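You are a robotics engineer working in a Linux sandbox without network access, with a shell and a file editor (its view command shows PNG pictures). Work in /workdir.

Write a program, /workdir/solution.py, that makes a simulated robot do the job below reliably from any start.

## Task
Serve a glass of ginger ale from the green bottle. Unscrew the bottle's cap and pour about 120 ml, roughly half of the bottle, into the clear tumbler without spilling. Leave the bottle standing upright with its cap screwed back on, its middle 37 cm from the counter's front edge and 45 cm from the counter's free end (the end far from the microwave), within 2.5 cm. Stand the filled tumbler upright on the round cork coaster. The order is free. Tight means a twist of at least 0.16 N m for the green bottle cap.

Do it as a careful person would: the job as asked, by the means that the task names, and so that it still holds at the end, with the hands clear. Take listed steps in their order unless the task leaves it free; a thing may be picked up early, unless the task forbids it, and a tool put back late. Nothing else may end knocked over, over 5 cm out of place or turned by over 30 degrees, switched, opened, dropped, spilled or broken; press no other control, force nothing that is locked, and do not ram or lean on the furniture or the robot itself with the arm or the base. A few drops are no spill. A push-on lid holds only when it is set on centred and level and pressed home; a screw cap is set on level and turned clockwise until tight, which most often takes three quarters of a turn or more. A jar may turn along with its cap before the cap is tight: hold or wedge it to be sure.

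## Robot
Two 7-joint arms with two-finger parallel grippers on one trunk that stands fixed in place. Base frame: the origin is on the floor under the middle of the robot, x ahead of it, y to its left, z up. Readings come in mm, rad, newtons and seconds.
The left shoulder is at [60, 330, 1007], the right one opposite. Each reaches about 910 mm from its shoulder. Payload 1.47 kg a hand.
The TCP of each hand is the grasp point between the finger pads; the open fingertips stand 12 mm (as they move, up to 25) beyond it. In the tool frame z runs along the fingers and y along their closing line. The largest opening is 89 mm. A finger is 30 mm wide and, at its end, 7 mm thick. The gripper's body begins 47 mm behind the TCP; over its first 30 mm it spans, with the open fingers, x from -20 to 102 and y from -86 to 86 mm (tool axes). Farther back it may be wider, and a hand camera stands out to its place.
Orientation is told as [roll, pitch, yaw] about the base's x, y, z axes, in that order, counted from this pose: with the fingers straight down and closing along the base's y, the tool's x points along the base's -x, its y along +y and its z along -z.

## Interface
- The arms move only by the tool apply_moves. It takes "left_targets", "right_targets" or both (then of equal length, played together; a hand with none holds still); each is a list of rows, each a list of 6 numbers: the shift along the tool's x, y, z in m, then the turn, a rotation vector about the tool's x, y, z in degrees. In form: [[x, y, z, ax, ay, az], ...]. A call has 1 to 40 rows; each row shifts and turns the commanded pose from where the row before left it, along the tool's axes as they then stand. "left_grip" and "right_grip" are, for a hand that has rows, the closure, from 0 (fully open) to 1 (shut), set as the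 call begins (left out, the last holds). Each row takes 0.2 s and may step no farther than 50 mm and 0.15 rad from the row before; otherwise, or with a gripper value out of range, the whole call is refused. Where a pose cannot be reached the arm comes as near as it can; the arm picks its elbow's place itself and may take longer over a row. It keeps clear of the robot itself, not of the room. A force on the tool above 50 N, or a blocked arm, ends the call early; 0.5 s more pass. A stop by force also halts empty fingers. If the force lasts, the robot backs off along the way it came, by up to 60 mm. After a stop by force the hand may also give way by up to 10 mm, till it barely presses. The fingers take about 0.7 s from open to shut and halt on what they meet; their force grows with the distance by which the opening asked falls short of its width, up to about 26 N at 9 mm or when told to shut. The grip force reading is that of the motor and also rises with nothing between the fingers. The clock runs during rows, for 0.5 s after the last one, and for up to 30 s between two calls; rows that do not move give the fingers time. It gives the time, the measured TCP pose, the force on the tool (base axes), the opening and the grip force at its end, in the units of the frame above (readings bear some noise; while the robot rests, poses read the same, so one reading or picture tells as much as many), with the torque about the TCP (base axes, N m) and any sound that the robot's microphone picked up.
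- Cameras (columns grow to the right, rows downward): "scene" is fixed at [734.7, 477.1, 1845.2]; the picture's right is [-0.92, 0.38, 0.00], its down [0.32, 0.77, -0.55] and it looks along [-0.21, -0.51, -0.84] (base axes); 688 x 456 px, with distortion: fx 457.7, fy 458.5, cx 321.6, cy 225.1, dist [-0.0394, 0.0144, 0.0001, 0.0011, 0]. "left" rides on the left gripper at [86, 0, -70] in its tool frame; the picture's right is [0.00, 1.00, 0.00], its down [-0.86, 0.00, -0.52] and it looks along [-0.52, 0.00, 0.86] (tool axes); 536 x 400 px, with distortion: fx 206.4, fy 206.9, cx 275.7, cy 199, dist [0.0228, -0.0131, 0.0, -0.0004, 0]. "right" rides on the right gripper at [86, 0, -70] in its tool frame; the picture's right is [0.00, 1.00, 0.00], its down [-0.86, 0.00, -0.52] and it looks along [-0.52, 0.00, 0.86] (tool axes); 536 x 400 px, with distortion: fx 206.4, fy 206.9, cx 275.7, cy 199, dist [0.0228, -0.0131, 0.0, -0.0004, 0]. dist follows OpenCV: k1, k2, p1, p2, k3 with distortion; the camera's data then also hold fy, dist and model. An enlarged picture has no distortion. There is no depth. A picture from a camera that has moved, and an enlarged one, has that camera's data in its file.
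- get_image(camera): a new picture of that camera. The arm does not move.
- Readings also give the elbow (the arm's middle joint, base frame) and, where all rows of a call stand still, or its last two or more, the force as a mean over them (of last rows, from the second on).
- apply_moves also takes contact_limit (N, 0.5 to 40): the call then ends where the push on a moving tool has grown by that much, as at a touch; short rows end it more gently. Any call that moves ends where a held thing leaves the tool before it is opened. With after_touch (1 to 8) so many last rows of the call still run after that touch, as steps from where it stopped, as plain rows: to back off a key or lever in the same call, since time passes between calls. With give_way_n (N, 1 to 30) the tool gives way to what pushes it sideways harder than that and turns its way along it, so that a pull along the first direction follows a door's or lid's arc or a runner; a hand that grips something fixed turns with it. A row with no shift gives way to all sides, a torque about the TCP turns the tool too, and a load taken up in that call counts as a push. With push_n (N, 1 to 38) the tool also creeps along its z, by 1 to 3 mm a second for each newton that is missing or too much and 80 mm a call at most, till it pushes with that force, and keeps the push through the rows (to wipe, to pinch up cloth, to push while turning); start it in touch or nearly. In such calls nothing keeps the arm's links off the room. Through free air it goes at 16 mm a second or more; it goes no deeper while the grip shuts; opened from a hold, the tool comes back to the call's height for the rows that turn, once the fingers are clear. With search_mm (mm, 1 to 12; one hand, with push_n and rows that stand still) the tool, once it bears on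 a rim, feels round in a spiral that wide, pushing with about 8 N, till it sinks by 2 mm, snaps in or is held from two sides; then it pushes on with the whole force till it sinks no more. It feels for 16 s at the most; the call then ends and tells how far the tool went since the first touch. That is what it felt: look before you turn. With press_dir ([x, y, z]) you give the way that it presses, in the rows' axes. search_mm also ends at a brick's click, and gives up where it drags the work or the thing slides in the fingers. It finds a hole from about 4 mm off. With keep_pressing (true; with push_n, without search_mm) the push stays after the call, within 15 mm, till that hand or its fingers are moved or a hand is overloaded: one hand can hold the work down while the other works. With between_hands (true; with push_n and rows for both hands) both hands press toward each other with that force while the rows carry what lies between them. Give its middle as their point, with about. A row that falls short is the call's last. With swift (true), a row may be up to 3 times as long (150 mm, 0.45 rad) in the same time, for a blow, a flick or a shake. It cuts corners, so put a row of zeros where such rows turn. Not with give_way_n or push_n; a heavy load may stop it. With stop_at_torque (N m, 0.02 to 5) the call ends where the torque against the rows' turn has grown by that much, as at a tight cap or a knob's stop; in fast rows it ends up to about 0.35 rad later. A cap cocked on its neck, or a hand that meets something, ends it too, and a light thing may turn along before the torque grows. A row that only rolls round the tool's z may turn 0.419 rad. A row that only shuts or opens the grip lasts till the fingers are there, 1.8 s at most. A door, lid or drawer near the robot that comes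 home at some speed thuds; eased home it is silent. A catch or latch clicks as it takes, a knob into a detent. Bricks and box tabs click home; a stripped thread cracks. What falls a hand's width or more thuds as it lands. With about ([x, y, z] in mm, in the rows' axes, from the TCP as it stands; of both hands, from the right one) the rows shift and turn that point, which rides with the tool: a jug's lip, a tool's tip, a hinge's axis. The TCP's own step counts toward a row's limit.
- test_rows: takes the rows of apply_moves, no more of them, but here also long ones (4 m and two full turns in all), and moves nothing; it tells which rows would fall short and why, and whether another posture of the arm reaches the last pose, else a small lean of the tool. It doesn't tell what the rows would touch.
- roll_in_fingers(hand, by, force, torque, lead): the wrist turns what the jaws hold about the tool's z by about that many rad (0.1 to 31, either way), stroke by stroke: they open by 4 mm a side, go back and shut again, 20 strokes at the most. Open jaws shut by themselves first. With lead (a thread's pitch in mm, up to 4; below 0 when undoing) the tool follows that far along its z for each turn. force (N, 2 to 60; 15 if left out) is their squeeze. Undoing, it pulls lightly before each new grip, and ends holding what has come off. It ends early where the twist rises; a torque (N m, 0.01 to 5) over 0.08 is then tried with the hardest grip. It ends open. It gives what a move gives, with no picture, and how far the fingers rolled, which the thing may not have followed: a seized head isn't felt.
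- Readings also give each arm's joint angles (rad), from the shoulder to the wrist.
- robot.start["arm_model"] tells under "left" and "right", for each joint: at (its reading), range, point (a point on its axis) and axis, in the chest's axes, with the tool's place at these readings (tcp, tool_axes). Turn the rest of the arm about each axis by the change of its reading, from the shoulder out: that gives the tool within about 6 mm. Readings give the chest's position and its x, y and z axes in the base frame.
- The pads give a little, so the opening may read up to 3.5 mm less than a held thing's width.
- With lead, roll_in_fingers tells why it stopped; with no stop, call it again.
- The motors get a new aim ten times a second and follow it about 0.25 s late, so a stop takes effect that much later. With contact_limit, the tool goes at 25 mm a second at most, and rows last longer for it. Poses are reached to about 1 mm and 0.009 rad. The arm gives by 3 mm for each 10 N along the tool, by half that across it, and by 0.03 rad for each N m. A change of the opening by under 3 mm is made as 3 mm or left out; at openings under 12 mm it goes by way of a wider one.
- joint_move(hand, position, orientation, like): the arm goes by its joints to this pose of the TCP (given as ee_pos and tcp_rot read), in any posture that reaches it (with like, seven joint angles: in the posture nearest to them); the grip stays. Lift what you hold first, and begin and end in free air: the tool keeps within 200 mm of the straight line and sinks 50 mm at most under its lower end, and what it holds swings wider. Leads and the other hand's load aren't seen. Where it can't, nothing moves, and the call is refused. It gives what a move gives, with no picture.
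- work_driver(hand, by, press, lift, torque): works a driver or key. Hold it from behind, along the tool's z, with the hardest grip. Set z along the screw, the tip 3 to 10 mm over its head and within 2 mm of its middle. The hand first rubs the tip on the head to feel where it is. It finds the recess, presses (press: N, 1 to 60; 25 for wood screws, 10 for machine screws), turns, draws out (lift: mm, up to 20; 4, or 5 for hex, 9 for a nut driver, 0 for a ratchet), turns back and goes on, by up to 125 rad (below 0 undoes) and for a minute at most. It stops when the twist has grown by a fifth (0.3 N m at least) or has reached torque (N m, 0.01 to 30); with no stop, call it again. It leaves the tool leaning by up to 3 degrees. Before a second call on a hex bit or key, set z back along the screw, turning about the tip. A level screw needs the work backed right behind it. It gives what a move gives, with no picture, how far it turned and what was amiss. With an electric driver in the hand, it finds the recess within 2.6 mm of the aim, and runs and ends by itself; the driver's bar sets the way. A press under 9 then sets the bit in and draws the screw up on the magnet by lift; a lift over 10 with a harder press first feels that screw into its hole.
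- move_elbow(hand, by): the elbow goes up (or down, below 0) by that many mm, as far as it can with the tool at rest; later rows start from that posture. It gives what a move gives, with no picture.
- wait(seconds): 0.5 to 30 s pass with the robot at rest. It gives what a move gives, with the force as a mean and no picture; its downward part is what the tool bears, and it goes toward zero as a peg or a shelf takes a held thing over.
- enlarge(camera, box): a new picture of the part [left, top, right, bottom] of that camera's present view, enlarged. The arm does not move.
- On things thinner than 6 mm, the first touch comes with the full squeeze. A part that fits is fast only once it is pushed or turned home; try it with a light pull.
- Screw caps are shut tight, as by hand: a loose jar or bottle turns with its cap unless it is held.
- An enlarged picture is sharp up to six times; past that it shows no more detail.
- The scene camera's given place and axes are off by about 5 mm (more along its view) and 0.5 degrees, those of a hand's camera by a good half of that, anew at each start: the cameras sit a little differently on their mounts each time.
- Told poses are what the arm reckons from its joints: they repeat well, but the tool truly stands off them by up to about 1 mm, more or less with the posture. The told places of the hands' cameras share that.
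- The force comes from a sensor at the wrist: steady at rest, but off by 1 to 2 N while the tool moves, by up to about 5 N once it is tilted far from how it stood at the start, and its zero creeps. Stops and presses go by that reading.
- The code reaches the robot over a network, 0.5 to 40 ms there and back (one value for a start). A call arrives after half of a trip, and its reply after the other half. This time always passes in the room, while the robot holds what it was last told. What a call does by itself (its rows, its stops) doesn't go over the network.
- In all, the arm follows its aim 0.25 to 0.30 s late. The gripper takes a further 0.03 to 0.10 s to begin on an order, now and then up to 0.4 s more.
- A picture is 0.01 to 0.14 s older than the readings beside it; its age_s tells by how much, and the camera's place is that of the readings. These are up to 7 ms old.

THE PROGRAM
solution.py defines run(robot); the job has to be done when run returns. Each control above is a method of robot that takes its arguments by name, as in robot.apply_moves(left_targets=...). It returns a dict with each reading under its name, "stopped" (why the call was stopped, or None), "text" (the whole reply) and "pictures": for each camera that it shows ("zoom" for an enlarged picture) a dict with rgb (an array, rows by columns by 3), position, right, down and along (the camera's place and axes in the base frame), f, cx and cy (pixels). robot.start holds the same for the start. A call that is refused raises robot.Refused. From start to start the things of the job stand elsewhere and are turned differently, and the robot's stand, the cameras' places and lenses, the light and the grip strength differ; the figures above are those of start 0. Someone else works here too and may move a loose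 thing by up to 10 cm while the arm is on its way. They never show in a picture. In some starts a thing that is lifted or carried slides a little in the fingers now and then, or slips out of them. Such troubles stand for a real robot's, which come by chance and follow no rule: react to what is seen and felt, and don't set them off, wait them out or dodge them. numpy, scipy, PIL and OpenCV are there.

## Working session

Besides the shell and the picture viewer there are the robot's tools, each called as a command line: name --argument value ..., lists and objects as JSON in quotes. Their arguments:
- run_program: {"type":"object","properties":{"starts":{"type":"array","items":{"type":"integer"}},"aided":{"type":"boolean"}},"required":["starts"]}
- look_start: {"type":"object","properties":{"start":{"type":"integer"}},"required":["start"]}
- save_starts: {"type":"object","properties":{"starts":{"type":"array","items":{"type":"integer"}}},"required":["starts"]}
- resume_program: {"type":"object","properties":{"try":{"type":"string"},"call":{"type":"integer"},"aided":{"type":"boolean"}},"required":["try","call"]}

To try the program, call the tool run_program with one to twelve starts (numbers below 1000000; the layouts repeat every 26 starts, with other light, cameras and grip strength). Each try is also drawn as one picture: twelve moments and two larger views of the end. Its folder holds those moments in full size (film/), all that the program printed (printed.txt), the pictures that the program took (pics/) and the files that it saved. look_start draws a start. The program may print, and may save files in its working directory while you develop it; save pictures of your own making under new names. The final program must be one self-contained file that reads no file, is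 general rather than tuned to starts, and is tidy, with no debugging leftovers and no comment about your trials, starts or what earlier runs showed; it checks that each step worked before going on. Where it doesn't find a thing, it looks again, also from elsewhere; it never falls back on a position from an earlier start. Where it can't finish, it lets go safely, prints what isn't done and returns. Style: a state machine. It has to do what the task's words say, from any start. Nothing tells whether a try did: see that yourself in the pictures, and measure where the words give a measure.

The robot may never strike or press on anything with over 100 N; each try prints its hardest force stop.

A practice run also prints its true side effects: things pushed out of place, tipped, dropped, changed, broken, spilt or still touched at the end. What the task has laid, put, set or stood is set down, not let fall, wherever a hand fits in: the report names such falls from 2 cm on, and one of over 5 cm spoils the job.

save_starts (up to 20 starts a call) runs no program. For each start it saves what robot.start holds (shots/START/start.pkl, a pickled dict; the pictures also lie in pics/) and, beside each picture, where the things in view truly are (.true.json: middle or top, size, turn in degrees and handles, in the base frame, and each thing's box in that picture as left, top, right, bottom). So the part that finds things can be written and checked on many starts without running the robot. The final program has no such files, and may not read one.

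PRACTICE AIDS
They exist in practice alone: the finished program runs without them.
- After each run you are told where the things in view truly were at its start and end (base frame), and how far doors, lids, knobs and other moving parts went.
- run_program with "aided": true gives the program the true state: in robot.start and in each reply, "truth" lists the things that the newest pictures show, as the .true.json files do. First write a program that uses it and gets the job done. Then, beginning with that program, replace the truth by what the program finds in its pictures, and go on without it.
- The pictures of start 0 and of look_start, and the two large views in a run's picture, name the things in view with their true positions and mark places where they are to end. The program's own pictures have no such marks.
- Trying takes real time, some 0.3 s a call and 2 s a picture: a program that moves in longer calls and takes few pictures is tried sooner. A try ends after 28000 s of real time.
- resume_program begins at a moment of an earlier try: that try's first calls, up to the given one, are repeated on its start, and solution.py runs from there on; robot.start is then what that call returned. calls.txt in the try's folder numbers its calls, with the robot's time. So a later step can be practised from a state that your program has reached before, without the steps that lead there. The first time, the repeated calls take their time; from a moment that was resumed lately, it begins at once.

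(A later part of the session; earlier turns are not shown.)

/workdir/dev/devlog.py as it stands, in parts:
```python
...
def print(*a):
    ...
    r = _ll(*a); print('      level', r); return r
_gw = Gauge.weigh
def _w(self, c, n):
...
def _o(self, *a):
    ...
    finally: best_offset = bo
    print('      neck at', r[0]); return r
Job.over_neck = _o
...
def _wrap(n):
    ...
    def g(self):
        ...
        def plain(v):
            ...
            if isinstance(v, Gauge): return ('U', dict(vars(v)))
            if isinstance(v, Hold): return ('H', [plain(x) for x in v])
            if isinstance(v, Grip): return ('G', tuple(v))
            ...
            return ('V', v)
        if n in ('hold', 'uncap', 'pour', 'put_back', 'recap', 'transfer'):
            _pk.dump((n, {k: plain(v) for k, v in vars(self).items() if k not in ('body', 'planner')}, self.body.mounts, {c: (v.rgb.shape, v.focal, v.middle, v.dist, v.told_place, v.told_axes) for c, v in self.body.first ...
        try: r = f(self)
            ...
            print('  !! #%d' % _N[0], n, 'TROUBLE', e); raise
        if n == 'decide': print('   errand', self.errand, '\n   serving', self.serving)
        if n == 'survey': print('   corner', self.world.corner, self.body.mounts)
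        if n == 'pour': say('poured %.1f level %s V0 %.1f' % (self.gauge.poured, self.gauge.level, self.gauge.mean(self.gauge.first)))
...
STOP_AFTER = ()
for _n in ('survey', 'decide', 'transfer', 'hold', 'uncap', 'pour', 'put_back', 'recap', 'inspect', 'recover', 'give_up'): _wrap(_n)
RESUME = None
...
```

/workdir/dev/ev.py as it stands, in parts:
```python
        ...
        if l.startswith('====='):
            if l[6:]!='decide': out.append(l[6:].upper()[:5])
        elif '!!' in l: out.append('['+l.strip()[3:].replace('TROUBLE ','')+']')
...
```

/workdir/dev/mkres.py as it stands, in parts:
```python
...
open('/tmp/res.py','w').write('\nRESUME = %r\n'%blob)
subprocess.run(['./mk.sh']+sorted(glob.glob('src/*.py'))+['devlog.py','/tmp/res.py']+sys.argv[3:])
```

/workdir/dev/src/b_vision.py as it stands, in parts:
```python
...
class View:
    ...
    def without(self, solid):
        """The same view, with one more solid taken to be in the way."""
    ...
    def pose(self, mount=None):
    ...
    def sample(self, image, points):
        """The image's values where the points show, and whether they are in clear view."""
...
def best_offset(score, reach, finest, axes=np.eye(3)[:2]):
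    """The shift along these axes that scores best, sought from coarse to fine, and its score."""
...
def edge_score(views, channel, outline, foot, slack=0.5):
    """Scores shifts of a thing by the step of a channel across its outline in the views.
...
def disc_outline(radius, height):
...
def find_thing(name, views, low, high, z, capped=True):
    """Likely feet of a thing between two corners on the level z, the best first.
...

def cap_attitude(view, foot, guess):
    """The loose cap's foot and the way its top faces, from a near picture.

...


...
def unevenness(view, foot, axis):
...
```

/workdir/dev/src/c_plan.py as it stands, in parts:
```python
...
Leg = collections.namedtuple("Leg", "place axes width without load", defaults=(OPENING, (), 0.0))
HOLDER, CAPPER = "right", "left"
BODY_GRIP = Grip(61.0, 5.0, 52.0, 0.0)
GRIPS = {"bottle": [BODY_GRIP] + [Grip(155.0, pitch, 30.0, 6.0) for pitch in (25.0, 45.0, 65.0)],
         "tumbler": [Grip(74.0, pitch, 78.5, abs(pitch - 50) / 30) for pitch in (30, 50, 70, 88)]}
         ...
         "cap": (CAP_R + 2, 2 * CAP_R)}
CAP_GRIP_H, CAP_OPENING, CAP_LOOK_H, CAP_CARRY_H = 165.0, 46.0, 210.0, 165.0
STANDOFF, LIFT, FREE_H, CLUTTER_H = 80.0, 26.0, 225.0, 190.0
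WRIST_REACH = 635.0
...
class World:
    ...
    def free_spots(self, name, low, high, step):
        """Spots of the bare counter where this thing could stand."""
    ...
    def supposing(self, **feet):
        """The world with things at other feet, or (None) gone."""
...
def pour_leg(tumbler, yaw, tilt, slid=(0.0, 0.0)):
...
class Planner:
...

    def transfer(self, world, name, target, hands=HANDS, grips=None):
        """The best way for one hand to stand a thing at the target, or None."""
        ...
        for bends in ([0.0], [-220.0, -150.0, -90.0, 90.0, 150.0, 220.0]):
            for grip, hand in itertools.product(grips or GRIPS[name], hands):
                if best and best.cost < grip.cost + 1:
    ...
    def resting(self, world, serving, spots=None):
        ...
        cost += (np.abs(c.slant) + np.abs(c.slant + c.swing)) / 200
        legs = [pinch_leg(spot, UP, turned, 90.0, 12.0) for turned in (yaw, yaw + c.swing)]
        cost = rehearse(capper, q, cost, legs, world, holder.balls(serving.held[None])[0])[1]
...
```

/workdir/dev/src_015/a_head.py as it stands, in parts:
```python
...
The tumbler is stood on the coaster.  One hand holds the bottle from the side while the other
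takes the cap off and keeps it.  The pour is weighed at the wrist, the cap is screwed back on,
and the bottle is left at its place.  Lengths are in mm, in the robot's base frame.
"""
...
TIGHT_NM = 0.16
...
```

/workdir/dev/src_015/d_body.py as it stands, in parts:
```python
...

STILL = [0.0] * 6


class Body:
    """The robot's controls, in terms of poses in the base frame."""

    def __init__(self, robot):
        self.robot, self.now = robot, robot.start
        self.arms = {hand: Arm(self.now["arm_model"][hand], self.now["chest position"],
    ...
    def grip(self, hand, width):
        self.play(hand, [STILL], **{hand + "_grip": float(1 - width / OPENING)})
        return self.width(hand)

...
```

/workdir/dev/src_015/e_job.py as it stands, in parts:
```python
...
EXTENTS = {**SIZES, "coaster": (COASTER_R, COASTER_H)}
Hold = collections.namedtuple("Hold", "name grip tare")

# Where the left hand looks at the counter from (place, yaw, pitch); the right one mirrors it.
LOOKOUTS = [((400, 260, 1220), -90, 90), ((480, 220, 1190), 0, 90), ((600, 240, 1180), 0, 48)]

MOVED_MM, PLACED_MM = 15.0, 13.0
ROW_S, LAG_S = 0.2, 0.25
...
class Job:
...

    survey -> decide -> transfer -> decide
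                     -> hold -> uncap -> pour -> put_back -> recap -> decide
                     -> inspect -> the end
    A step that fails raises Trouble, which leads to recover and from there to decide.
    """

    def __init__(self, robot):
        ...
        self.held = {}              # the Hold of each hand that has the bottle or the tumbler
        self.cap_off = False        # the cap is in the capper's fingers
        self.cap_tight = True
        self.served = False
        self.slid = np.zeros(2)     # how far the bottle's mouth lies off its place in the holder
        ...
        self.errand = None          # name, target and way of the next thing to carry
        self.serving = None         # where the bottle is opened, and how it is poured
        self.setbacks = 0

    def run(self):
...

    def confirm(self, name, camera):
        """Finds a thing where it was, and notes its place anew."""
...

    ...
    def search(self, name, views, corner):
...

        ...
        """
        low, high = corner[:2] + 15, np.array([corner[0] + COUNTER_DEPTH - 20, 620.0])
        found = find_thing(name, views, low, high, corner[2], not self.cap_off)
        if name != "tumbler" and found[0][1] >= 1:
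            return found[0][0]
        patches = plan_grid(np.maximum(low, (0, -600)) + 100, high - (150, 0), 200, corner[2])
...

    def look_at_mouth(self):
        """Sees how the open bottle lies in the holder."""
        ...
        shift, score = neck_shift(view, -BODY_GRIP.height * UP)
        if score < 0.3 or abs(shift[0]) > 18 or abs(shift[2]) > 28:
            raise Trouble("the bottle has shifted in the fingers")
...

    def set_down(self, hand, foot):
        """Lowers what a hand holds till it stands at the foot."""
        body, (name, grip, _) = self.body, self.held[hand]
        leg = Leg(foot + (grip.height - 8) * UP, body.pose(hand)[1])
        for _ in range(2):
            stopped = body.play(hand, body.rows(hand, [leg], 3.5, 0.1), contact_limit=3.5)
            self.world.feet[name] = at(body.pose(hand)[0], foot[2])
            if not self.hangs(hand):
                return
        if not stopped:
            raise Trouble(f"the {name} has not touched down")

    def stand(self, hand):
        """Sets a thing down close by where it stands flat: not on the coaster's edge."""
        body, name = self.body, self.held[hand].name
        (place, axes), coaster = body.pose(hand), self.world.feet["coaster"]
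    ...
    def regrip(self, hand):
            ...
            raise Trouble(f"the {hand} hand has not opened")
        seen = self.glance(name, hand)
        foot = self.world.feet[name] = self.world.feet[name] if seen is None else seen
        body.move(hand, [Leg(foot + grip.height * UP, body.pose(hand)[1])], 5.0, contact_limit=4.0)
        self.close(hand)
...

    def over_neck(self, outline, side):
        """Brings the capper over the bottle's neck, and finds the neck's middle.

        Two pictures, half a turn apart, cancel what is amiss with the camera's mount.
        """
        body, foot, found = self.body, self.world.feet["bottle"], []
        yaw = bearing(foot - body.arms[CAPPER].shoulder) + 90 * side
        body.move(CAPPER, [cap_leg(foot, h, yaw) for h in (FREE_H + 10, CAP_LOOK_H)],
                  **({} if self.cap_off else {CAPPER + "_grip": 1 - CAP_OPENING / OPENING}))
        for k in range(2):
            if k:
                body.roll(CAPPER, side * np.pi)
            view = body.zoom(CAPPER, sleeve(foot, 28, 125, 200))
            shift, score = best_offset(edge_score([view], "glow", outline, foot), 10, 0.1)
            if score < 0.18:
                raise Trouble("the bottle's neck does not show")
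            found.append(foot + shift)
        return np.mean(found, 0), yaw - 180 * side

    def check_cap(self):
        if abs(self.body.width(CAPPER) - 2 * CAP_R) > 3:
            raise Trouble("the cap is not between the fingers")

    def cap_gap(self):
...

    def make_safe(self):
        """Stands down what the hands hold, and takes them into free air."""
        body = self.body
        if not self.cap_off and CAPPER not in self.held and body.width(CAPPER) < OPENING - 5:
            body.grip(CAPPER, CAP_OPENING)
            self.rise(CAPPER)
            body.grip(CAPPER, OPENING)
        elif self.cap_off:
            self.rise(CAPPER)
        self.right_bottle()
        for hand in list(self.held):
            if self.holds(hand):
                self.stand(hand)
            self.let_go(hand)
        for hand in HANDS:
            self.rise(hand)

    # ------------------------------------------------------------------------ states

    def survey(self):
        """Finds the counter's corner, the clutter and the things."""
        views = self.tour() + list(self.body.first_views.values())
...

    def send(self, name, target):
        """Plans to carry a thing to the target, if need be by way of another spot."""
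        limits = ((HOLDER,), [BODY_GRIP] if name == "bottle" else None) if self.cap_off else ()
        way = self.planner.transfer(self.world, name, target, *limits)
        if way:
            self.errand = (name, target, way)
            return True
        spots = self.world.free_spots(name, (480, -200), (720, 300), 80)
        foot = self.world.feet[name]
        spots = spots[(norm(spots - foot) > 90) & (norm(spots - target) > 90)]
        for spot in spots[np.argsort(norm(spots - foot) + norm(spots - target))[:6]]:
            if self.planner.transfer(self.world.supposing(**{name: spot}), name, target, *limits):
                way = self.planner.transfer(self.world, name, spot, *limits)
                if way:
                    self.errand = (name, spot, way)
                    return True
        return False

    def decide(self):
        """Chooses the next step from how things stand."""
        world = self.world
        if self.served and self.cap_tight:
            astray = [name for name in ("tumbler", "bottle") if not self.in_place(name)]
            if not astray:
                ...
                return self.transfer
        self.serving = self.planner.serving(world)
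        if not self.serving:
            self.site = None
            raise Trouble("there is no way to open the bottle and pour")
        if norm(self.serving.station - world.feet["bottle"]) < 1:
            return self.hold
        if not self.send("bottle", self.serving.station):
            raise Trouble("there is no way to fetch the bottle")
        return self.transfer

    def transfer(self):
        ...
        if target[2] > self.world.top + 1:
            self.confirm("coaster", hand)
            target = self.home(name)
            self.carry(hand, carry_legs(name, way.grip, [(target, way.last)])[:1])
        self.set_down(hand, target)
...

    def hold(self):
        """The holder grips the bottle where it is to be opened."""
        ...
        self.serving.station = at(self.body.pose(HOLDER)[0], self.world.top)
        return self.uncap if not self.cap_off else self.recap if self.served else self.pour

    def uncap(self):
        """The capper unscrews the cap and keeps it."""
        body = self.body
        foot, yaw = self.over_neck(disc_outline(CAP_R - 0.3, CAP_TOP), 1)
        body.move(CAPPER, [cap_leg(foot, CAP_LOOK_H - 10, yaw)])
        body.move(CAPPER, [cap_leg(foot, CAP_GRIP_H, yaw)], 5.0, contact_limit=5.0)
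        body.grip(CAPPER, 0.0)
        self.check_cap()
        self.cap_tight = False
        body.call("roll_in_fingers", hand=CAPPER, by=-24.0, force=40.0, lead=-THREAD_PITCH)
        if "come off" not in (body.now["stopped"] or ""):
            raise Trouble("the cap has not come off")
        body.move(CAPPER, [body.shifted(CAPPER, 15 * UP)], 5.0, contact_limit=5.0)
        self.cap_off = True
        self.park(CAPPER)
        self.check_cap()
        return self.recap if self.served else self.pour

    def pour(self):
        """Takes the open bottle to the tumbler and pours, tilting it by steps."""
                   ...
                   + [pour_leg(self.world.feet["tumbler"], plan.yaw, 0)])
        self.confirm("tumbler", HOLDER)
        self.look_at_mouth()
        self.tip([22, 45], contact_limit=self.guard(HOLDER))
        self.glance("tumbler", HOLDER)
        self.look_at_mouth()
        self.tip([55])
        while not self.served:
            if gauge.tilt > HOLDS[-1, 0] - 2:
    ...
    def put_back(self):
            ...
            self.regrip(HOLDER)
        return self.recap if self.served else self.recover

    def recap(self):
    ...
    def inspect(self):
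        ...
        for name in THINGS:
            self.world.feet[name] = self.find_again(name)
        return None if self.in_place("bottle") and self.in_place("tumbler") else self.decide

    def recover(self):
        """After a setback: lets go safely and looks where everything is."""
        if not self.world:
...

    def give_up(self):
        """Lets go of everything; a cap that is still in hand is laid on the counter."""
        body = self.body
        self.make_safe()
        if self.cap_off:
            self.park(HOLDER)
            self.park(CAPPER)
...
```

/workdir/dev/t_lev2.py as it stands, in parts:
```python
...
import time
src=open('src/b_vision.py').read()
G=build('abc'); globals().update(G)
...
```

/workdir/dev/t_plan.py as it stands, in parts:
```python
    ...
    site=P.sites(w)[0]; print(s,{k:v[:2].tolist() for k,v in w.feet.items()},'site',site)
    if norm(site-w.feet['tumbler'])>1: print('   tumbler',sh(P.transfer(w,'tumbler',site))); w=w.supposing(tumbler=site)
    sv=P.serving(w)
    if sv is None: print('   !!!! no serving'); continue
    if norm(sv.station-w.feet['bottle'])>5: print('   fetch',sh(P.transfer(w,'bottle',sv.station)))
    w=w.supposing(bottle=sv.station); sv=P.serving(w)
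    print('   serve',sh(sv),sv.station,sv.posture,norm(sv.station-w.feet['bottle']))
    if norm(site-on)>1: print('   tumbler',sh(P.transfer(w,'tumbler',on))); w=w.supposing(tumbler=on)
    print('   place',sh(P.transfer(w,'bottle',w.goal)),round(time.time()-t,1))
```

```bash
cd /workdir/dev; python3 - <<'P'
import re
f='src/e_job.py'; s=open(f).read()
def rep(a,b,n=1):
    global s
    assert s.count(a)>=1,a
    assert n!=1 or s.count(a)==1,(s.count(a),a)
    s=s.replace(a,b)
def method(name,new):
    """replace a whole method"""
    global s
    m=re.search(r'    def %s\(self.*?(?=\n    def |\n    # ----|\n\ndef )'%name,s,re.S); assert m,name
    s=s[:m.start()]+new.lstrip('\n')+s[m.end():]

rep('''Hold = collections.namedtuple("Hold", "name grip tare")
''','''Hold = collections.namedtuple("Hold", "name grip tare")
CapWay = collections.namedtuple("CapWay", "hand legs spot axis")
''')
rep('''                     -> hold -> uncap -> pour -> put_back -> recap -> decide
''','''                     -> hold -> uncap -> pour -> put_back -> recap -> decide
                     -> right_cap -> decide
''')
rep('''        self.cap_off = False        # the cap is in the capper's fingers
        self.cap_tight = True
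''','''        self.cap = "on"             # on the neck, "held", "down" on the counter, or "lost"
        self.cap_tight = True
        self.cap_way = None         # how the cap that is held gets onto the counter
''')
rep('''        self.serving = None         # where the bottle is opened, and how it is poured
''','''        self.serving = None         # where the bottle is opened, and how it is poured
        self.resting = None         # where the cap waits meanwhile
''')
method('sight','''
    def find(self, name, views, low, high, z):
        if name == "cap":
            views = [view.without(hull("bottle", self.world.feet["bottle"], 5)) for view in views]
        return find_thing(name, views, low, high, z, self.cap == "on")

    def sight(self, name, camera, near, reach):
        """Where a thing stands, if an enlarged picture shows it within reach of near."""
        view = self.body.zoom(camera, hull(name, near, reach))
        foot, score = self.find(name, [view], near[:2] - reach, near[:2] + reach + 1, near[2])[0]
        if score >= 1 and name in ("tumbler", "cap") and self.world:
            z = self.world.top + COASTER_H * (norm((foot - self.world.feet["coaster"])[:2]) < 45)
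            if abs(z - foot[2]) > 1:
                foot, score = self.find(name, [view], foot[:2] - 20, foot[:2] + 20, z)[0]
        return foot if score >= 1 else None
''')
rep('''        low, high = corner[:2] + 15, np.array([corner[0] + COUNTER_DEPTH - 20, 620.0])
        found = find_thing(name, views, low, high, corner[2], not self.cap_off)
        if name != "tumbler" and found[0][1] >= 1:
''','''        low = corner[:2] + 15
        high = np.array([corner[0] + COUNTER_DEPTH - 20, 760.0 if name == "cap" else 620.0])
        found = self.find(name, views, low, high, corner[2])
        if name in ("bottle", "coaster") and found[0][1] >= 1:
''')
rep('''    def look_at_mouth(self):''','''    def find_cap(self):
        """Looks for the loose cap: on the neck, where it may have fallen back, and on the counter."""
        feet, bottle = self.world.feet, self.world.feet["bottle"]
        views = [self.body.zoom(camera, sleeve(bottle, 28, 120, 170))
                 for camera in self.cameras_on("bottle", bottle)[:1]]
        if any(wears_cap(view, bottle) for view in views):
            self.cap = "on"
        else:
            try:
                feet.setdefault("cap", bottle)
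                feet["cap"], self.cap = self.find_again("cap"), "down"
            except Trouble as trouble:
                print(trouble)
                self.cap = "lost"
        if self.cap != "down":
            feet.pop("cap", None)

    def examine_cap(self, hand):
        """Sees from near where and how the loose cap lies."""
        world, foot = self.world, self.confirm("cap", hand)
        view = self.body.zoom(hand, hull("cap", foot, 10))
        world.feet["cap"], world.cap_axis = cap_attitude(view, foot, world.cap_axis)

    def look_at_mouth(self):''')
rep("abs(shift[0]) > 18 or abs(shift[2]) > 28","abs(shift[0]) > 18 or abs(shift[2]) > 12")
method('set_down','''
    def set_down(self, hand, foot):
        """Lowers what a hand holds till it stands at the foot."""
        body, (name, grip, _) = self.body, self.held[hand]
        leg = Leg(foot + (grip.height - 8) * UP, body.pose(hand)[1])
        for _ in range(3):
            stopped = body.play(hand, body.rows(hand, [leg], 3.5, 0.1), contact_limit=3.5)
            place = body.pose(hand)[0]
            self.world.feet[name] = at(place, foot[2])
            if not self.hangs(hand) or stopped and place[2] < foot[2] + grip.height + 2:
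                return
            if "blocked" in (stopped or ""):
                body.call("move_elbow", hand=hand, by=40.0)
        raise Trouble(f"the {name} has not touched down")
''')
method('tip','''
    def tip(self, tilts, pause=0.0, raised=0.0, **guard):
        """After a pause, tilts the bottle past these angles with its lip over the tumbler.

        Tells whether it has got there: a contact limit may end the move before.
        """
        body, tumbler = self.body, self.world.feet["tumbler"] + raised * UP
        legs = [pour_leg(tumbler, self.serving.yaw, tilt, self.slid) for tilt in tilts]
        rows = body.rows(HOLDER, legs, 28.0, 0.145)
        stopped = body.play(HOLDER, [STILL] * max(round(pause / ROW_S), 0) + rows, **guard)
        axis = body.pose(HOLDER)[1] @ aim(0.0, BODY_GRIP.pitch).T @ UP
        end = body.now["clock"] - LAG_S
        self.gauge.turn(end - ROW_S * len(rows), end, np.degrees(np.arccos(min(axis[2], 1.0))))
        self.check_hold(HOLDER)
        if not (stopped and guard):
            body.check_arrival(HOLDER, legs[-1])
        return not stopped

    def tip_in(self):
        """Brings the lip over the tumbler, and the bottle to a tilt at which nothing runs yet."""
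        self.confirm("tumbler", HOLDER)
        self.look_at_mouth()
        for _ in range(3):
            arrived = self.tip([22, 45] if self.gauge.tilt < 20 else [45],
                               contact_limit=self.guard(HOLDER))
            self.glance("tumbler", HOLDER)
            self.look_at_mouth()
            if arrived:
                self.tip([55])
                return
        raise Trouble("the bottle meets something as it is tilted")
''')
method('over_neck','''
    def over_neck(self, outline, side):
        """Brings the capper over the bottle's neck, and finds the neck's middle.

        Two pictures, half a turn apart, cancel what is amiss with the camera's mount.
        """
        body, foot, found = self.body, self.world.feet["bottle"], []
        body.move(CAPPER, [self.neck_leg(foot, h, 90 * side) for h in (FREE_H + 10, CAP_LOOK_H)],
                  **opened(CAPPER, CAP_OPENING))
        for k in range(2):
            if k:
                body.roll(CAPPER, side * np.pi)
            view = body.zoom(CAPPER, sleeve(foot, 28, 125, 200))
            shift, score = best_offset(edge_score([view], "glow", outline, foot), 14, 0.1)
            if score < 0.18:
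                raise Trouble("the bottle's neck does not show")
            found.append(foot + shift)
        return np.mean(found, 0)

    def neck_leg(self, foot, height, slant):
        """The capper's pose over the neck, turned by slant from the middle of its wrist's range."""
        return neck_leg(foot, height, bearing(foot - self.body.arms[CAPPER].shoulder) + slant)
''')
method('check_cap','''
    def has_cap(self, hand):
        return abs(self.body.width(hand) - 2 * CAP_R) < 1.8

    def check_cap(self, hand):
        if not self.has_cap(hand):
            raise Trouble("the cap is not between the fingers")

    def pinch_cap(self, hand, yaw, pitch):
        """Looks at the loose cap from near, and grips it.  Gives the yaw that this took."""
        body, world, thought = self.body, self.world, self.world.cap_axis
        body.move(hand, [pinch_leg(world.feet["cap"], thought, yaw, pitch, CAP_HOVER_H)],
                  **opened(hand, CAP_OPENING))
        self.examine_cap(hand)
        foot, axis = world.feet["cap"], world.cap_axis
        if axis @ thought < 0.9:
            raise Trouble("the cap lies otherwise than was thought")
        yaw += np.degrees(np.arcsin(np.cross(thought, axis)[2]))
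        body.move(hand, [pinch_leg(foot, axis, yaw, pitch, 2 * CAP_R)])
        body.move(hand, [pinch_leg(foot, axis, yaw, pitch)], 5.0, contact_limit=3.0)
        body.grip(hand, 0.0)
        self.check_cap(hand)
        return yaw

    def take_cap(self, way):
        """Notes that a hand has the cap, and how it would lay it down."""
        self.cap, self.cap_way = "held", way
        self.world.feet.pop("cap", None)

    def way_to_rest(self, foot):
        spot, yaw = self.resting.spot, self.resting.yaw
        legs = [pinch_leg(spot, UP, yaw, 90.0, over) for over in (CAP_CARRY_H, CAP_LOW_H)]
        return CapWay(CAPPER, [self.neck_leg(foot, legs[0].place[2] - foot[2], 0)] + legs, spot, UP)

    def lay_cap(self):
        """Carries the cap to its spot, lays it down, and looks how it lies."""
        body, (hand, legs, spot, axis) = self.body, self.cap_way
        place, axes = body.pose(hand)
        body.move(hand, [Leg(at(place, legs[0].place[2]), axes)] + legs, CAP_STEP)
        body.play(hand, body.rows(hand, [body.shifted(hand, -(CAP_LOW_H + 5) * UP)], 2.5, 0.1),
                  contact_limit=2.5)
        self.check_cap(hand)
        body.grip(hand, CAP_OPENING)
        self.cap, self.world.feet["cap"], self.world.cap_axis = "down", spot, axis
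        body.move(hand, [body.shifted(hand, CAP_HOVER_H * UP)], 20.0)
        self.examine_cap(hand)
        self.clear(hand)

    def clear(self, hand):
        """Takes a hand that has had the cap up into free air, and opens it there."""
        self.rise(hand)
        self.body.grip(hand, OPENING)
''')
method('make_safe','''
    def make_safe(self):
        """Sets down what the hands hold, and takes them into free air."""
        body = self.body
        if self.cap == "held" and self.has_cap(self.cap_way.hand):
            self.lay_cap()
        elif self.cap == "held":
            self.cap = "lost"
            self.world.feet["cap"] = at(body.pose(self.cap_way.hand)[0], self.world.top)
        for hand in HANDS:
            if hand not in self.held and body.width(hand) < OPENING - 5:
                body.grip(hand, CAP_OPENING)
                self.clear(hand)
        self.right_bottle()
        for hand in list(self.held):
            if self.holds(hand):
                self.stand(hand)
            self.let_go(hand)
        for hand in HANDS:
            self.rise(hand)
''')
method('send','''
    def send(self, name, target):
        """Plans to carry a thing to the target, if need be by way of another spot."""
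        grips = [BODY_GRIP] if name == "bottle" and not self.cap_tight else GRIPS[name]
        way = self.planner.transfer(self.world, name, target, grips)
        if way:
            self.errand = (name, target, way)
            return True
        spots = self.world.free_spots(name, (480, -200), (720, 300), 80)
        foot = self.world.feet[name]
        spots = spots[(norm(spots - foot) > 90) & (norm(spots - target) > 90)]
        for spot in spots[np.argsort(norm(spots - foot) + norm(spots - target))[:6]]:
            if self.planner.transfer(self.world.supposing(**{name: spot}), name, target, grips):
                way = self.planner.transfer(self.world, name, spot, grips)
                if way:
                    self.errand = (name, spot, way)
                    return True
        return False
''')
rep("        if self.served and self.cap_tight:\n",'        if self.served and (self.cap_tight or self.cap == "lost"):\n')
rep('''        self.serving = self.planner.serving(world)
        if not self.serving:
            self.site = None
            raise Trouble("there is no way to open the bottle and pour")
        if norm(self.serving.station - world.feet["bottle"]) < 1:
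            return self.hold
        if not self.send("bottle", self.serving.station):
            raise Trouble("there is no way to fetch the bottle")
        return self.transfer
''','''        return self.prepare

    def prepare(self):
        """Gets the bottle, and a cap that lies about, to where the two hands can work on them."""
        world, planner = self.world, self.planner
        self.serving = planner.serving(world, not self.served)
        if not self.serving:
            self.site = None
            raise Trouble("there is no way to open the bottle and pour")
        there = norm(self.serving.station - world.feet["bottle"]) < 1
        if not there and self.send("bottle", self.serving.station):
            return self.transfer
        if not there and self.cap != "down":
            raise Trouble("there is no way to fetch the bottle")
        if there and self.cap == "down" and world.cap_axis[2] > 0.9:
            self.resting = planner.resting(world, self.serving, world.feet["cap"][None])
            if self.resting:
                return self.hold
        self.resting = planner.resting(world, self.serving)
        if not self.resting:
            raise Trouble("there is no spot for the cap to wait on")
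        return self.right_cap if self.cap == "down" else self.hold
''')
rep('''    survey -> decide -> transfer -> decide
                     -> hold -> uncap -> pour -> put_back -> recap -> decide
                     -> right_cap -> decide
                     -> inspect -> the end
''','''    survey -> decide -> transfer -> decide
                     -> prepare -> transfer or right_cap -> decide
                                -> hold -> uncap -> pour -> put_back -> recap -> decide
                     -> inspect -> the end
''')
rep('''            self.confirm("coaster", hand)
            target = self.home(name)
''','''            self.refresh("coaster", hand)
            target = self.home(name)
''')
rep('''    def confirm(self, name, camera):''','''    def refresh(self, name, camera):
        """Notes a thing's place anew if it shows, and gives it."""
        foot = self.glance(name, camera)
        if foot is not None:
            self.world.feet[name] = foot
        return self.world.feet[name]

    def confirm(self, name, camera):''')
rep('''        seen = self.glance(name, hand)
        foot = self.world.feet[name] = self.world.feet[name] if seen is None else seen
''','''        foot = self.refresh(name, hand)
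''')
rep('''    def hold(self):''','''    def right_cap(self):
        """Brings the loose cap towards its spot, and turns it towards lying top up."""
        way = self.planner.righting(self.world, self.resting.spot)
        if not way:
            self.cap = "lost"
            print("the cap lies out of reach")
            return self.decide
        self.swing_in(way.hand, way.posture)
        yaw = self.pinch_cap(way.hand, way.yaw, way.first)
        legs = [pinch_leg(self.world.feet["cap"], self.world.cap_axis, yaw, way.first, way.over)]
        legs += [pinch_leg(way.spot, way.after, way.yaw + way.swing, way.last, over)
                 for over in (way.over, CAP_LOW_H)]
        self.take_cap(CapWay(way.hand, legs, way.spot, way.after))
        self.lay_cap()
        return self.decide

    def hold(self):''')
rep("        return self.uncap if not self.cap_off else self.recap if self.served else self.pour\n",
    '        return self.uncap if self.cap == "on" else self.recap if self.served else self.pour\n')
method('uncap','''
    def uncap(self):
        """The capper unscrews the cap and lays it on the counter."""
        body = self.body
        foot = self.over_neck(disc_outline(CAP_R - 0.3, CAP_TOP), 1)
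        body.move(CAPPER, [self.neck_leg(foot, CAP_LOOK_H - 10, -90)])
        body.move(CAPPER, [self.neck_leg(foot, CAP_GRIP_H, -90)], 5.0, contact_limit=5.0)
        body.grip(CAPPER, 0.0)
        self.check_cap(CAPPER)
        self.cap_tight = False
        body.call("roll_in_fingers", hand=CAPPER, by=-24.0, force=40.0, lead=-THREAD_PITCH)
        if "come off" not in (body.now["stopped"] or ""):
            raise Trouble("the cap has not come off")
        self.take_cap(self.way_to_rest(foot))
        body.move(CAPPER, [body.shifted(CAPPER, 15 * UP)], 5.0, contact_limit=5.0)
        self.lay_cap()
        self.park(CAPPER)
        return self.recap if self.served else self.pour
''')
rep('''        self.confirm("tumbler", HOLDER)
        self.look_at_mouth()
        self.tip([22, 45], contact_limit=self.guard(HOLDER))
        self.glance("tumbler", HOLDER)
        self.look_at_mouth()
        self.tip([55])
''','''        self.tip_in()
''')
rep("        return self.recap if self.served else self.recover\n",'        return self.recap if self.served and self.cap == "down" else self.recover\n')
method('recap','''
    def fetch_cap(self, foot):
        """The capper picks the cap up, and holds it over the neck.

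        It grips twice, a quarter turn apart, which sets the cap in the middle of the fingers.
        """
        body, rest = self.body, self.resting
        over = pinch_leg(self.world.feet["cap"], UP, rest.yaw, 90.0, CAP_CARRY_H)
        body.move(CAPPER, [self.neck_leg(foot, CAP_LOOK_H, 0), over])
        self.pinch_cap(CAPPER, rest.yaw, 90.0)
        body.grip(CAPPER, CAP_OPENING)
        body.roll(CAPPER, -np.radians(rest.swing))
        body.grip(CAPPER, 0.0)
        self.check_cap(CAPPER)
        self.take_cap(self.way_to_rest(foot))
        place, axes = body.pose(CAPPER)
        height = over.place[2] - foot[2]
        body.move(CAPPER, [Leg(at(place, over.place[2]), axes)]
                  + [self.neck_leg(foot, height, slant) for slant in (0, 90)], CAP_STEP)

    def recap(self):
        """The capper feels the cap onto the neck and screws it tight; the holder lets go."""
        body = self.body
        foot = self.over_neck(ring_outline, -1)
        self.fetch_cap(foot)
        body.move(CAPPER, [self.neck_leg(foot, CAP_GRIP_H + 17, 90)], 5.0, contact_limit=5.0)
        body.play(CAPPER, [STILL] * 2, push_n=8.0, search_mm=4.0)
        self.check_cap(CAPPER)
        if self.cap_gap() > 9:
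            raise Trouble("the cap has not gone over the neck")
        self.cap = "on"
        body.play(CAPPER, [[0.0] * 5 + [15.0]] * 10, push_n=5.0)
        reply = body.call("roll_in_fingers", hand=CAPPER, by=20.0, force=40.0, lead=THREAD_PITCH,
                          torque=2 * TIGHT_NM)
        if ("torque asked" not in (reply["stopped"] or "") or reply["fingers rolled"] < 6
                or self.cap_gap() > 4.5):
            raise Trouble("the cap has not screwed home")
        self.cap_tight = True
        body.grip(CAPPER, CAP_OPENING)
        self.clear(CAPPER)
        self.park(CAPPER)
        self.let_go(HOLDER)
        self.confirm("bottle", HOLDER)
        self.rise(HOLDER)
        return self.decide
''')
rep('''            self.world.feet[name] = self.find_again(name)
        return self.decide
''','''            self.world.feet[name] = self.find_again(name)
        if self.cap != "on":
            self.find_cap()
        return self.decide
''')
method('give_up','''
    def give_up(self):
        """Lets go of everything."""
        if self.world:
            self.make_safe()
''')
rep('''MOVED_MM, PLACED_MM''','''CAP_STEP = 15.0
MOVED_MM, PLACED_MM''')
open(f,'w').write(s)

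f='src/c_plan.py'; s=open(f).read()
rep("CAP_GRIP_H, CAP_OPENING, CAP_LOOK_H, CAP_CARRY_H = 165.0, 46.0, 210.0, 165.0\n",
    "CAP_GRIP_H, CAP_OPENING, CAP_LOOK_H = 165.0, 46.0, 210.0\nCAP_CARRY_H, CAP_HOVER_H, CAP_LOW_H = 165.0, 50.0, 12.0\n")
rep("def transfer(self, world, name, target, hands=HANDS, grips=None):","def transfer(self, world, name, target, grips):")
rep("itertools.product(grips or GRIPS[name], hands)","itertools.product(grips, HANDS)")
rep("pinch_leg(spot, UP, turned, 90.0, 12.0)","pinch_leg(spot, UP, turned, 90.0, CAP_LOW_H)")
open(f,'w').write(s)

f='src/d_body.py'; s=open(f).read()
rep('''STILL = [0.0] * 6

''','''STILL = [0.0] * 6


def opened(hand, width):
    """The option that sets a hand's opening as a move begins."""
    return {hand + "_grip": float(1 - width / OPENING)}

''')
rep('''[STILL], **{hand + "_grip": float(1 - width / OPENING)})''','''[STILL], **opened(hand, width))''')
open(f,'w').write(s)

f='src/b_vision.py'; s=open(f).read()
rep('''def cap_attitude(''','''def wears_cap(view, foot):
    """Whether the bottle's neck shows the bright green of the cap."""
    around = heading(bearing(view.place - foot) + np.linspace(-50, 50, 11))
    wall = foot + np.linspace(143, 150, 8)[:, None, None] * UP + (CAP_R - 1) * around
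    return np.median(view.sample(view.glow, wall)[0]) > 0.7


def cap_attitude(''')
open(f,'w').write(s)
f='src/a_head.py'; s=open(f).read()
rep("takes the cap off and keeps it.  The pour is weighed at the wrist, the cap is screwed back on,\nand the bottle is left at its place.  Lengths are in mm, in the robot's base frame.",
    "takes the cap off and lays it by.  The pour is weighed at the wrist, the cap is screwed back on,\nand the bottle is left at its place.  Lengths are in mm, in the robot's base frame.")
open(f,'w').write(s)
f='devlog.py'; s=open(f).read()
rep("'survey', 'decide', 'transfer',","'survey', 'decide', 'prepare', 'right_cap', 'transfer',")
rep("print('      neck at', r[0]); return r","print('      neck at', r); return r")
rep("        if n == 'decide': print('   errand', self.errand, '\\n   serving', self.serving)",
    "        if n in ('decide', 'prepare'): print('   errand', self.errand, '\\n   serving', self.serving, '\\n   resting', self.resting)")
rep("'recap', 'transfer'):\n","'recap', 'transfer', 'recover', 'right_cap'):\n")
rep("            if isinstance(v, Hold):","            if isinstance(v, CapWay): return ('V', None)\n            if isinstance(v, Hold):")
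rep("_gw = Gauge.weigh","""_ca = cap_attitude
def cap_attitude(view, foot, guess):
    r = _ca(view, foot, guess); print('      attitude', r, 'uneven %.3f' % unevenness(view, r[0], r[1]*np.sign(unit(view.place-foot) @ r[1]))); return r
_wc = wears_cap
def wears_cap(*a):
    r = _wc(*a); print('      wears_cap', r); return r
_gw = Gauge.weigh""")
open(f,'w').write(s)
f='ev.py'; s=open(f).read()
rep("if l[6:]!='decide':","if l[6:] not in ('decide','prepare'):")
open(f,'w').write(s)
P
./mk.sh src/*.py devlog.py
cat > t_plan.py.new <<'P'
P
python3 - <<'P'
s=open('/workdir/dev/t_plan.py').read()
s=s.replace("P.transfer(w,'tumbler',site)","P.transfer(w,'tumbler',site,GRIPS['tumbler'])").replace("P.transfer(w,'bottle',sv.station)","P.transfer(w,'bottle',sv.station,GRIPS['bottle'])").replace("P.transfer(w,'tumbler',on)","P.transfer(w,'tumbler',on,GRIPS['tumbler'])").replace("P.transfer(w,'bottle',w.goal)","P.transfer(w,'bottle',w.goal,GRIPS['bottle'])")
s=s.replace("    if norm(site-on)>1:","""    t1=time.time(); r=P.resting(w,sv); print('   rest',r and (r.spot-sv.station,round(r.yaw),r.swing,round(r.cost,1)),round(time.time()-t1,1), r and bool(P.resting(w,sv,r.spot[None])))
    if norm(site-on)>1:""")
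open('/workdir/dev/t_plan.py','w').write(s)
P
rm t_plan.py.new
(python3 t_plan.py $(seq 0 12) > /tmp/p1.txt 2>&1 &  python3 t_plan.py $(seq 13 25) > /tmp/p2.txt 2>&1; wait); cat /tmp/p1.txt /tmp/p2.txt | cut -c1-170
```

```text
ok
0 {'bottle': [699.0, -309.0], 'tumbler': [545.0, -47.0], 'coaster': [438.0, 301.0]} site [545. -47. 925.]
   fetch right (61.0, 5.0) yaw 51->74 cost 4.6
   serve right (61.0, 5.0) yaw 79->60 cost 5.4 [430. 180. 925.] [-0.66 -0.68  1.08  2.35  2.2   1.3  -1.9 ] 0.0
   rest (array([105., 105.,   0.]), 68, np.float64(-90.0), np.float64(5.8)) 3.5 True
   tumbler left (74.0, 50) yaw -97->-64 cost 2.9
   place right (61.0, 5.0) yaw 89->72 cost 0.4 34.2
1 {'bottle': [748.0, -195.0], 'tumbler': [544.0, -180.0], 'coaster': [467.0, 244.0]} site [610. 120. 925.]
   tumbler left (74.0, 30) yaw -76->-80 cost 0.8
   fetch right (61.0, 5.0) yaw 61->77 cost 0.4
   serve right (61.0, 5.0) yaw 82->84 cost 3.6 [490.  60. 925.] [-0.15 -0.22  0.35  2.28  1.72  1.27 -2.07] 0.0
   rest (array([ 75., 195.,   0.]), 58, np.float64(-90.0), np.float64(7.3)) 2.1 True
   tumbler left (74.0, 30) yaw -80->-71 cost 0.8
   place right (61.0, 5.0) yaw 77->68 cost 0.3 16.5
2 {'bottle': [714.0, -432.0], 'tumbler': [730.0, -322.0], 'coaster': [498.0, 3.0]} site [610. 120. 925.]
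   tumbler right (74.0, 30) yaw -59->9 cost 1.6
   fetch right (61.0, 5.0) yaw 56->81 cost 4.4
   serve right (61.0, 5.0) yaw 86->84 cost 3.9 [460.  90. 925.] [-0.12 -0.22  0.39  2.28  1.73  1.28 -2.07] 0.0
   rest (array([ 45., 135.,   0.]), 104, np.float64(-90.0), np.float64(6.3)) 2.4 True
   tumbler right (74.0, 30) yaw 99->97 cost 8.9
   place left (61.0, 5.0) yaw -80->-66 cost 5.9 20.1
3 {'bottle': [815.0, -49.0], 'tumbler': [698.0, 22.0], 'coaster': [413.0, 54.0]} site [698.  22. 925.]
   fetch right (61.0, 5.0) yaw 55->79 cost 5.4
   serve right (61.0, 5.0) yaw 84->84 cost 3.6 [520. 120. 925.] [-0.8  -0.03  1.14  2.08  1.73  1.16 -2.07] 0.0
   rest (array([ 75., 135.,   0.]), -25, np.float64(90.0), np.float64(5.7)) 2.8 True
   tumbler right (74.0, 50) yaw 58->107 cost 6.2
   place left (61.0, 5.0) yaw -104->-80 cost 0.5 23.2
4 {'bottle': [707.0, -15.0], 'tumbler': [462.0, -91.0], 'coaster': [758.0, 186.0]} site [758. 186. 931.]
   tumbler left (74.0, 50) yaw -46->-41 cost 0.2
   fetch right (61.0, 5.0) yaw 75->69 cost 0.3
   serve right (61.0, 5.0) yaw 74->72 cost 3.9 [520. 210. 925.] [-1.15 -0.08  1.78  2.02  2.04  0.78 -2.15] 0.0
   rest (array([ 75., 135.,   0.]), -60, np.float64(90.0), np.float64(5.7)) 2.4 True
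   place right (61.0, 5.0) yaw 84->64 cost 0.4 19.3
5 {'bottle': [903.0, -285.0], 'tumbler': [601.0, -78.0], 'coaster': [524.0, 177.0]} site [524. 177. 931.]
   tumbler left (74.0, 30) yaw -37->-48 cost 0.9
   fetch right (61.0, 5.0) yaw 23->79 cost 1.5
   serve right (61.0, 5.0) yaw 99->96 cost 3.8 [460.  60. 925.] [-0.91 -0.    1.06  2.06  1.49  1.54 -2.06] 0.0
   rest (array([-45., 225.,   0.]), 101, np.float64(-90.0), np.float64(8.5)) 2.6 True
   place right (61.0, 5.0) yaw 79->72 cost 0.3 22.3
6 {'bottle': [684.0, -417.0], 'tumbler': [538.0, -206.0], 'coaster': [440.0, -31.0]} site [610. 120. 925.]
   tumbler left (74.0, 30) yaw -78->-80 cost 0.8
   fetch right (61.0, 5.0) yaw 57->77 cost 0.4
   serve right (61.0, 5.0) yaw 82->84 cost 3.6 [490.  60. 925.] [-0.15 -0.22  0.35  2.28  1.72  1.27 -2.07] 0.0
   rest (array([ 15., 165.,   0.]), 103, np.float64(-90.0), np.float64(6.5)) 2.3 True
   tumbler left (74.0, 50) yaw -80->16 cost 10.9
   place left (61.0, 5.0) yaw -112->-66 cost 1.5 24.1
7 {'bottle': [671.0, -59.0], 'tumbler': [441.0, -198.0], 'coaster': [453.0, 173.0]} site [453. 173. 931.]
   tumbler left (74.0, 30) yaw -84->-81 cost 0.8
   fetch right (61.0, 5.0) yaw 88->91 cost 0.3
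   serve right (61.0, 5.0) yaw 126->132 cost 5.8 [460.  30. 925.] [-0.12  0.54  0.34  1.37  1.16  1.93 -1.94] 0.0
   rest (array([135., 135.,   0.]), 53, np.float64(-90.0), np.float64(8.9)) 2.4 True
   place right (61.0, 5.0) yaw 76->80 cost 0.3 19.2
8 {'bottle': [697.0, -233.0], 'tumbler': [659.0, -7.0], 'coaster': [504.0, -36.0]} site [659.  -7. 925.]
   fetch right (61.0, 5.0) yaw 73->64 cost 5.9
   serve right (61.0, 5.0) yaw 69->72 cost 3.7 [520. 120. 925.] [-0.76 -0.53  1.08  2.29  2.15  1.17 -1.97] 0.0
   rest (array([ 75., 135.,   0.]), -70, np.float64(90.0), np.float64(5.7)) 2.8 True
   tumbler left (74.0, 30) yaw 30->20 cost 0.9
   place left (61.0, 5.0) yaw -89->-69 cost 4.5 21.1
9 {'bottle': [780.0, -115.0], 'tumbler': [468.0, -92.0], 'coaster': [552.0, 142.0]} site [552. 142. 931.]
   tumbler left (74.0, 30) yaw -75->-80 cost 0.8
   fetch right (61.0, 5.0) yaw 66->74 cost 0.3
   serve right (61.0, 5.0) yaw 109->108 cost 4.0 [490.  30. 925.] [-0.18  0.29  0.29  1.71  1.31  1.72 -2.01] 0.0
   rest (array([-45., 225.,   0.]), 10, np.float64(90.0), np.float64(9.3)) 2.2 True
   place right (61.0, 5.0) yaw 74->68 cost 0.3 18.3
10 {'bottle': [629.0, -288.0], 'tumbler': [373.0, -148.0], 'coaster': [559.0, 141.0]} site [559. 141. 931.]
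   tumbler right (74.0, 50) yaw 90->73 cost 5.1
   fetch right (61.0, 5.0) yaw 69->79 cost 0.3
   serve right (61.0, 5.0) yaw 84->84 cost 3.5 [460.  60. 925.] [-0.16 -0.29  0.35  2.34  1.71  1.33 -2.06] 0.0
   rest (array([-15., 195.,   0.]), 101, np.float64(-90.0), np.float64(7.1)) 2.7 True
   place right (61.0, 5.0) yaw 79->84 cost 0.3 27.3
11 {'bottle': [845.0, -167.0], 'tumbler': [604.0, 12.0], 'coaster': [648.0, 219.0]} site [648. 219. 931.]
   tumbler left (74.0, 30) yaw -60->-70 cost 0.8
   fetch right (61.0, 5.0) yaw 46->67 cost 0.6
   serve right (61.0, 5.0) yaw 72->72 cost 3.3 [520. 180. 925.] [-0.83 -0.31  1.31  2.13  2.11  0.98 -2.06] 0.0
   rest (array([-15., 165.,   0.]), -18, np.float64(90.0), np.float64(6.0)) 2.9 True
   place right (61.0, 5.0) yaw 82->66 cost 8.4 25.5
12 {'bottle': [816.0, -112.0], 'tumbler': [570.0, 135.0], 'coaster': [386.0, 220.0]} site [570. 135. 925.]
   fetch right (61.0, 5.0) yaw 51->79 cost 0.5
   serve right (61.0, 5.0) yaw 84->84 cost 3.5 [460.  60. 925.] [-0.16 -0.29  0.35  2.34  1.71  1.33 -2.06] 0.0
   rest (array([ 15., 195.,   0.]), 101, np.float64(-90.0), np.float64(7.0)) 2.7 True
   tumbler left (74.0, 50) yaw -80->-78 cost 3.6
   place right (61.0, 5.0) yaw 79->80 cost 0.2 25.3
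13 {'bottle': [736.0, -147.0], 'tumbler': [579.0, 65.0], 'coaster': [723.0, 191.0]} site [723. 191. 931.]
   tumbler left (74.0, 30) yaw -57->-71 cost 0.9
   fetch left (61.0, 5.0) yaw -55->-48 cost 0.3
   serve right (61.0, 5.0) yaw 87->84 cost 3.3 [550. 210. 925.] [ 0.08  0.27  0.48  1.76  1.64  0.95 -2.03] 0.0
   rest (array([ 45., 135.,   0.]), -59, np.float64(90.0), np.float64(5.8)) 2.9 True
   place right (61.0, 5.0) yaw 82->68 cost 0.4 23.7
14 {'bottle': [729.0, -221.0], 'tumbler': [597.0, -29.0], 'coaster': [524.0, 162.0]} site [524. 162. 931.]
   tumbler left (74.0, 30) yaw -93->-79 cost 0.9
   fetch right (61.0, 5.0) yaw 74->76 cost 0.3
   serve right (61.0, 5.0) yaw 126->132 cost 4.3 [460.  30. 925.] [-0.12  0.54  0.34  1.37  1.16  1.93 -1.94] 0.0
   rest (array([-15., 255.,   0.]), 98, np.float64(-90.0), np.float64(10.3)) 0.9 True
   place right (61.0, 5.0) yaw 76->68 cost 0.3 15.7
15 {'bottle': [756.0, -174.0], 'tumbler': [624.0, -145.0], 'coaster': [476.0, 158.0]} site [476. 158. 931.]
   tumbler left (74.0, 30) yaw -70->-82 cost 0.9
   fetch right (61.0, 5.0) yaw 62->77 cost 0.4
   serve right (61.0, 5.0) yaw 127->132 cost 3.7 [460.  30. 925.] [-0.12  0.54  0.34  1.37  1.16  1.93 -1.94] 0.0
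   rest (array([135., 135.,   0.]), -37, np.float64(90.0), np.float64(8.7)) 1.7 True
   place right (61.0, 5.0) yaw 77->72 cost 0.3 21.2
16 {'bottle': [897.0, -240.0], 'tumbler': [559.0, -178.0], 'coaster': [801.0, 101.0]} site [801. 101. 931.]
   tumbler left (74.0, 30) yaw -45->-47 cost 0.8
   fetch right (61.0, 5.0) yaw 26->81 cost 1.3
   serve right (61.0, 5.0) yaw 71->72 cost 4.3 [520. 150. 925.] [-0.78 -0.43  1.18  2.21  2.14  1.09 -2.01] 0.0
   rest (array([ 75., 135.,   0.]), -66, np.float64(90.0), np.float64(5.7)) 2.4 True
   place right (61.0, 5.0) yaw 81->68 cost 0.4 23.2
17 {'bottle': [690.0, -135.0], 'tumbler': [604.0, -241.0], 'coaster': [621.0, 38.0]} site [621.  38. 931.]
   tumbler right (74.0, 50) yaw -20->3 cost 4.2
   fetch right (61.0, 5.0) yaw 82->77 cost 1.6
   serve right (61.0, 5.0) yaw 67->72 cost 3.9 [490.  60. 925.] [-0.74 -0.79  0.89  2.5   2.16  1.38 -1.87] 0.0
   rest (array([ 75., 135.,   0.]), -32, np.float64(90.0), np.float64(6.0)) 2.5 True
   place right (61.0, 5.0) yaw 77->68 cost 2.8 28.8
18 {'bottle': [628.0, -244.0], 'tumbler': [645.0, -40.0], 'coaster': [531.0, 310.0]} site [531. 310. 931.]
   tumbler left (74.0, 30) yaw -32->-32 cost 0.7
   fetch right (61.0, 5.0) yaw 88->88 cost 0.2
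   serve right (61.0, 5.0) yaw 93->96 cost 3.6 [460. 210. 925.] [-0.6   0.19  1.24  1.97  1.61  0.94 -2.08] 0.0
   rest (array([-15., 225.,   0.]), 73, np.float64(-90.0), np.float64(7.8)) 2.7 True
   place right (61.0, 5.0) yaw 88->80 cost 0.3 29.6
19 {'bottle': [775.0, -333.0], 'tumbler': [588.0, -300.0], 'coaster': [610.0, -159.0]} site [ 610. -159.  931.]
   tumbler right (74.0, 50) yaw 33->47 cost 0.2
   fetch right (61.0, 5.0) yaw 49->77 cost 2.7
   serve right (61.0, 5.0) yaw 67->60 cost 4.3 [490.  60. 925.] [-0.74 -0.79  0.89  2.5   2.16  1.38 -1.87] 0.0
   rest (array([ 75., 135.,   0.]), -32, np.float64(90.0), np.float64(5.7)) 3.1 True
   place right (155.0, 25.0) yaw -17->-15 cost 6.6 28.2
20 {'bottle': [709.0, -214.0], 'tumbler': [481.0, 203.0], 'coaster': [585.0, 54.0]} site [585.  54. 931.]
   tumbler left (74.0, 30) yaw -76->-87 cost 0.8
   fetch right (61.0, 5.0) yaw 45->81 cost 1.7
   serve right (61.0, 5.0) yaw 86->84 cost 3.6 [430.  60. 925.] [-0.16 -0.36  0.35  2.4   1.71  1.39 -2.05] 0.0
   rest (array([ 45., 165.,   0.]), 54, np.float64(-90.0), np.float64(6.0)) 2.7 True
   place right (61.0, 5.0) yaw 81->73 cost 1.4 28.1
21 {'bottle': [651.0, 67.0], 'tumbler': [478.0, -116.0], 'coaster': [594.0, 491.0]} site [540. 190. 925.]
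   tumbler left (74.0, 30) yaw -76->-76 cost 0.7
   fetch right (61.0, 5.0) yaw 83->77 cost 0.3
   serve right (61.0, 5.0) yaw 112->120 cost 3.8 [490.  60. 925.] [-0.13  0.35  0.32  1.64  1.31  1.69 -1.99] 0.0
   rest (array([-45., 255.,   0.]), 13, np.float64(90.0), np.float64(10.2)) 1.2 True
   tumbler left (74.0, 50) yaw -46->46 cost 1.1
   place left (61.0, 5.0) yaw -67->-66 cost 0.3 14.1
22 {'bottle': [555.0, -312.0], 'tumbler': [505.0, -199.0], 'coaster': [436.0, 189.0]} site [610. 120. 925.]
   tumbler left (74.0, 30) yaw -79->-80 cost 0.7
   fetch left (61.0, 5.0) yaw -72->-80 cost 0.4
   serve right (61.0, 5.0) yaw 86->84 cost 3.3 [460.  90. 925.] [-0.12 -0.22  0.39  2.28  1.72  1.28 -2.07] 0.0
   rest (array([ 45., 165.,   0.]), 104, np.float64(-90.0), np.float64(6.5)) 3.1 True
   tumbler left (74.0, 50) yaw -80->-80 cost 7.9
   place right (61.0, 5.0) yaw 96->84 cost 0.7 23.5
23 {'bottle': [746.0, -278.0], 'tumbler': [494.0, -226.0], 'coaster': [382.0, 223.0]} site [610. 120. 925.]
   tumbler left (74.0, 30) yaw -82->-80 cost 0.7
   fetch right (61.0, 5.0) yaw 69->81 cost 0.4
   serve right (61.0, 5.0) yaw 86->84 cost 3.3 [460.  90. 925.] [-0.12 -0.22  0.39  2.28  1.73  1.28 -2.07] 0.0
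   rest (array([ 15., 165.,   0.]), 59, np.float64(-90.0), np.float64(5.9)) 2.8 True
   tumbler left (74.0, 50) yaw -80->-78 cost 7.8
   place right (61.0, 5.0) yaw 81->72 cost 0.3 23.2
24 {'bottle': [683.0, -244.0], 'tumbler': [729.0, -44.0], 'coaster': [395.0, 112.0]} site [729. -44. 925.]
   fetch right (61.0, 5.0) yaw 72->77 cost 0.3
   serve right (61.0, 5.0) yaw 97->96 cost 4.1 [490.  60. 925.] [-0.16  0.06  0.32  2.    1.49  1.49 -2.05] 0.0
   rest (array([ 75., 135.,   0.]), -32, np.float64(90.0), np.float64(5.8)) 2.8 True
   tumbler right (74.0, 50) yaw 23->22 cost 6.6
   place right (61.0, 5.0) yaw 122->72 cost 1.3 31.9
25 {'bottle': [785.0, -201.0], 'tumbler': [479.0, -198.0], 'coaster': [523.0, 283.0]} site [523. 283. 931.]
   tumbler left (74.0, 30) yaw -81->-65 cost 0.9
   fetch right (61.0, 5.0) yaw 60->86 cost 0.5
   serve right (61.0, 5.0) yaw 91->96 cost 3.7 [460. 180. 925.] [-0.76 -0.01  1.25  2.06  1.72  1.13 -2.07] 0.0
   rest (array([-45., 195.,   0.]), 114, np.float64(-90.0), np.float64(8.3)) 2.2 True
   place right (61.0, 5.0) yaw 86->80 cost 0.3 30.4
```

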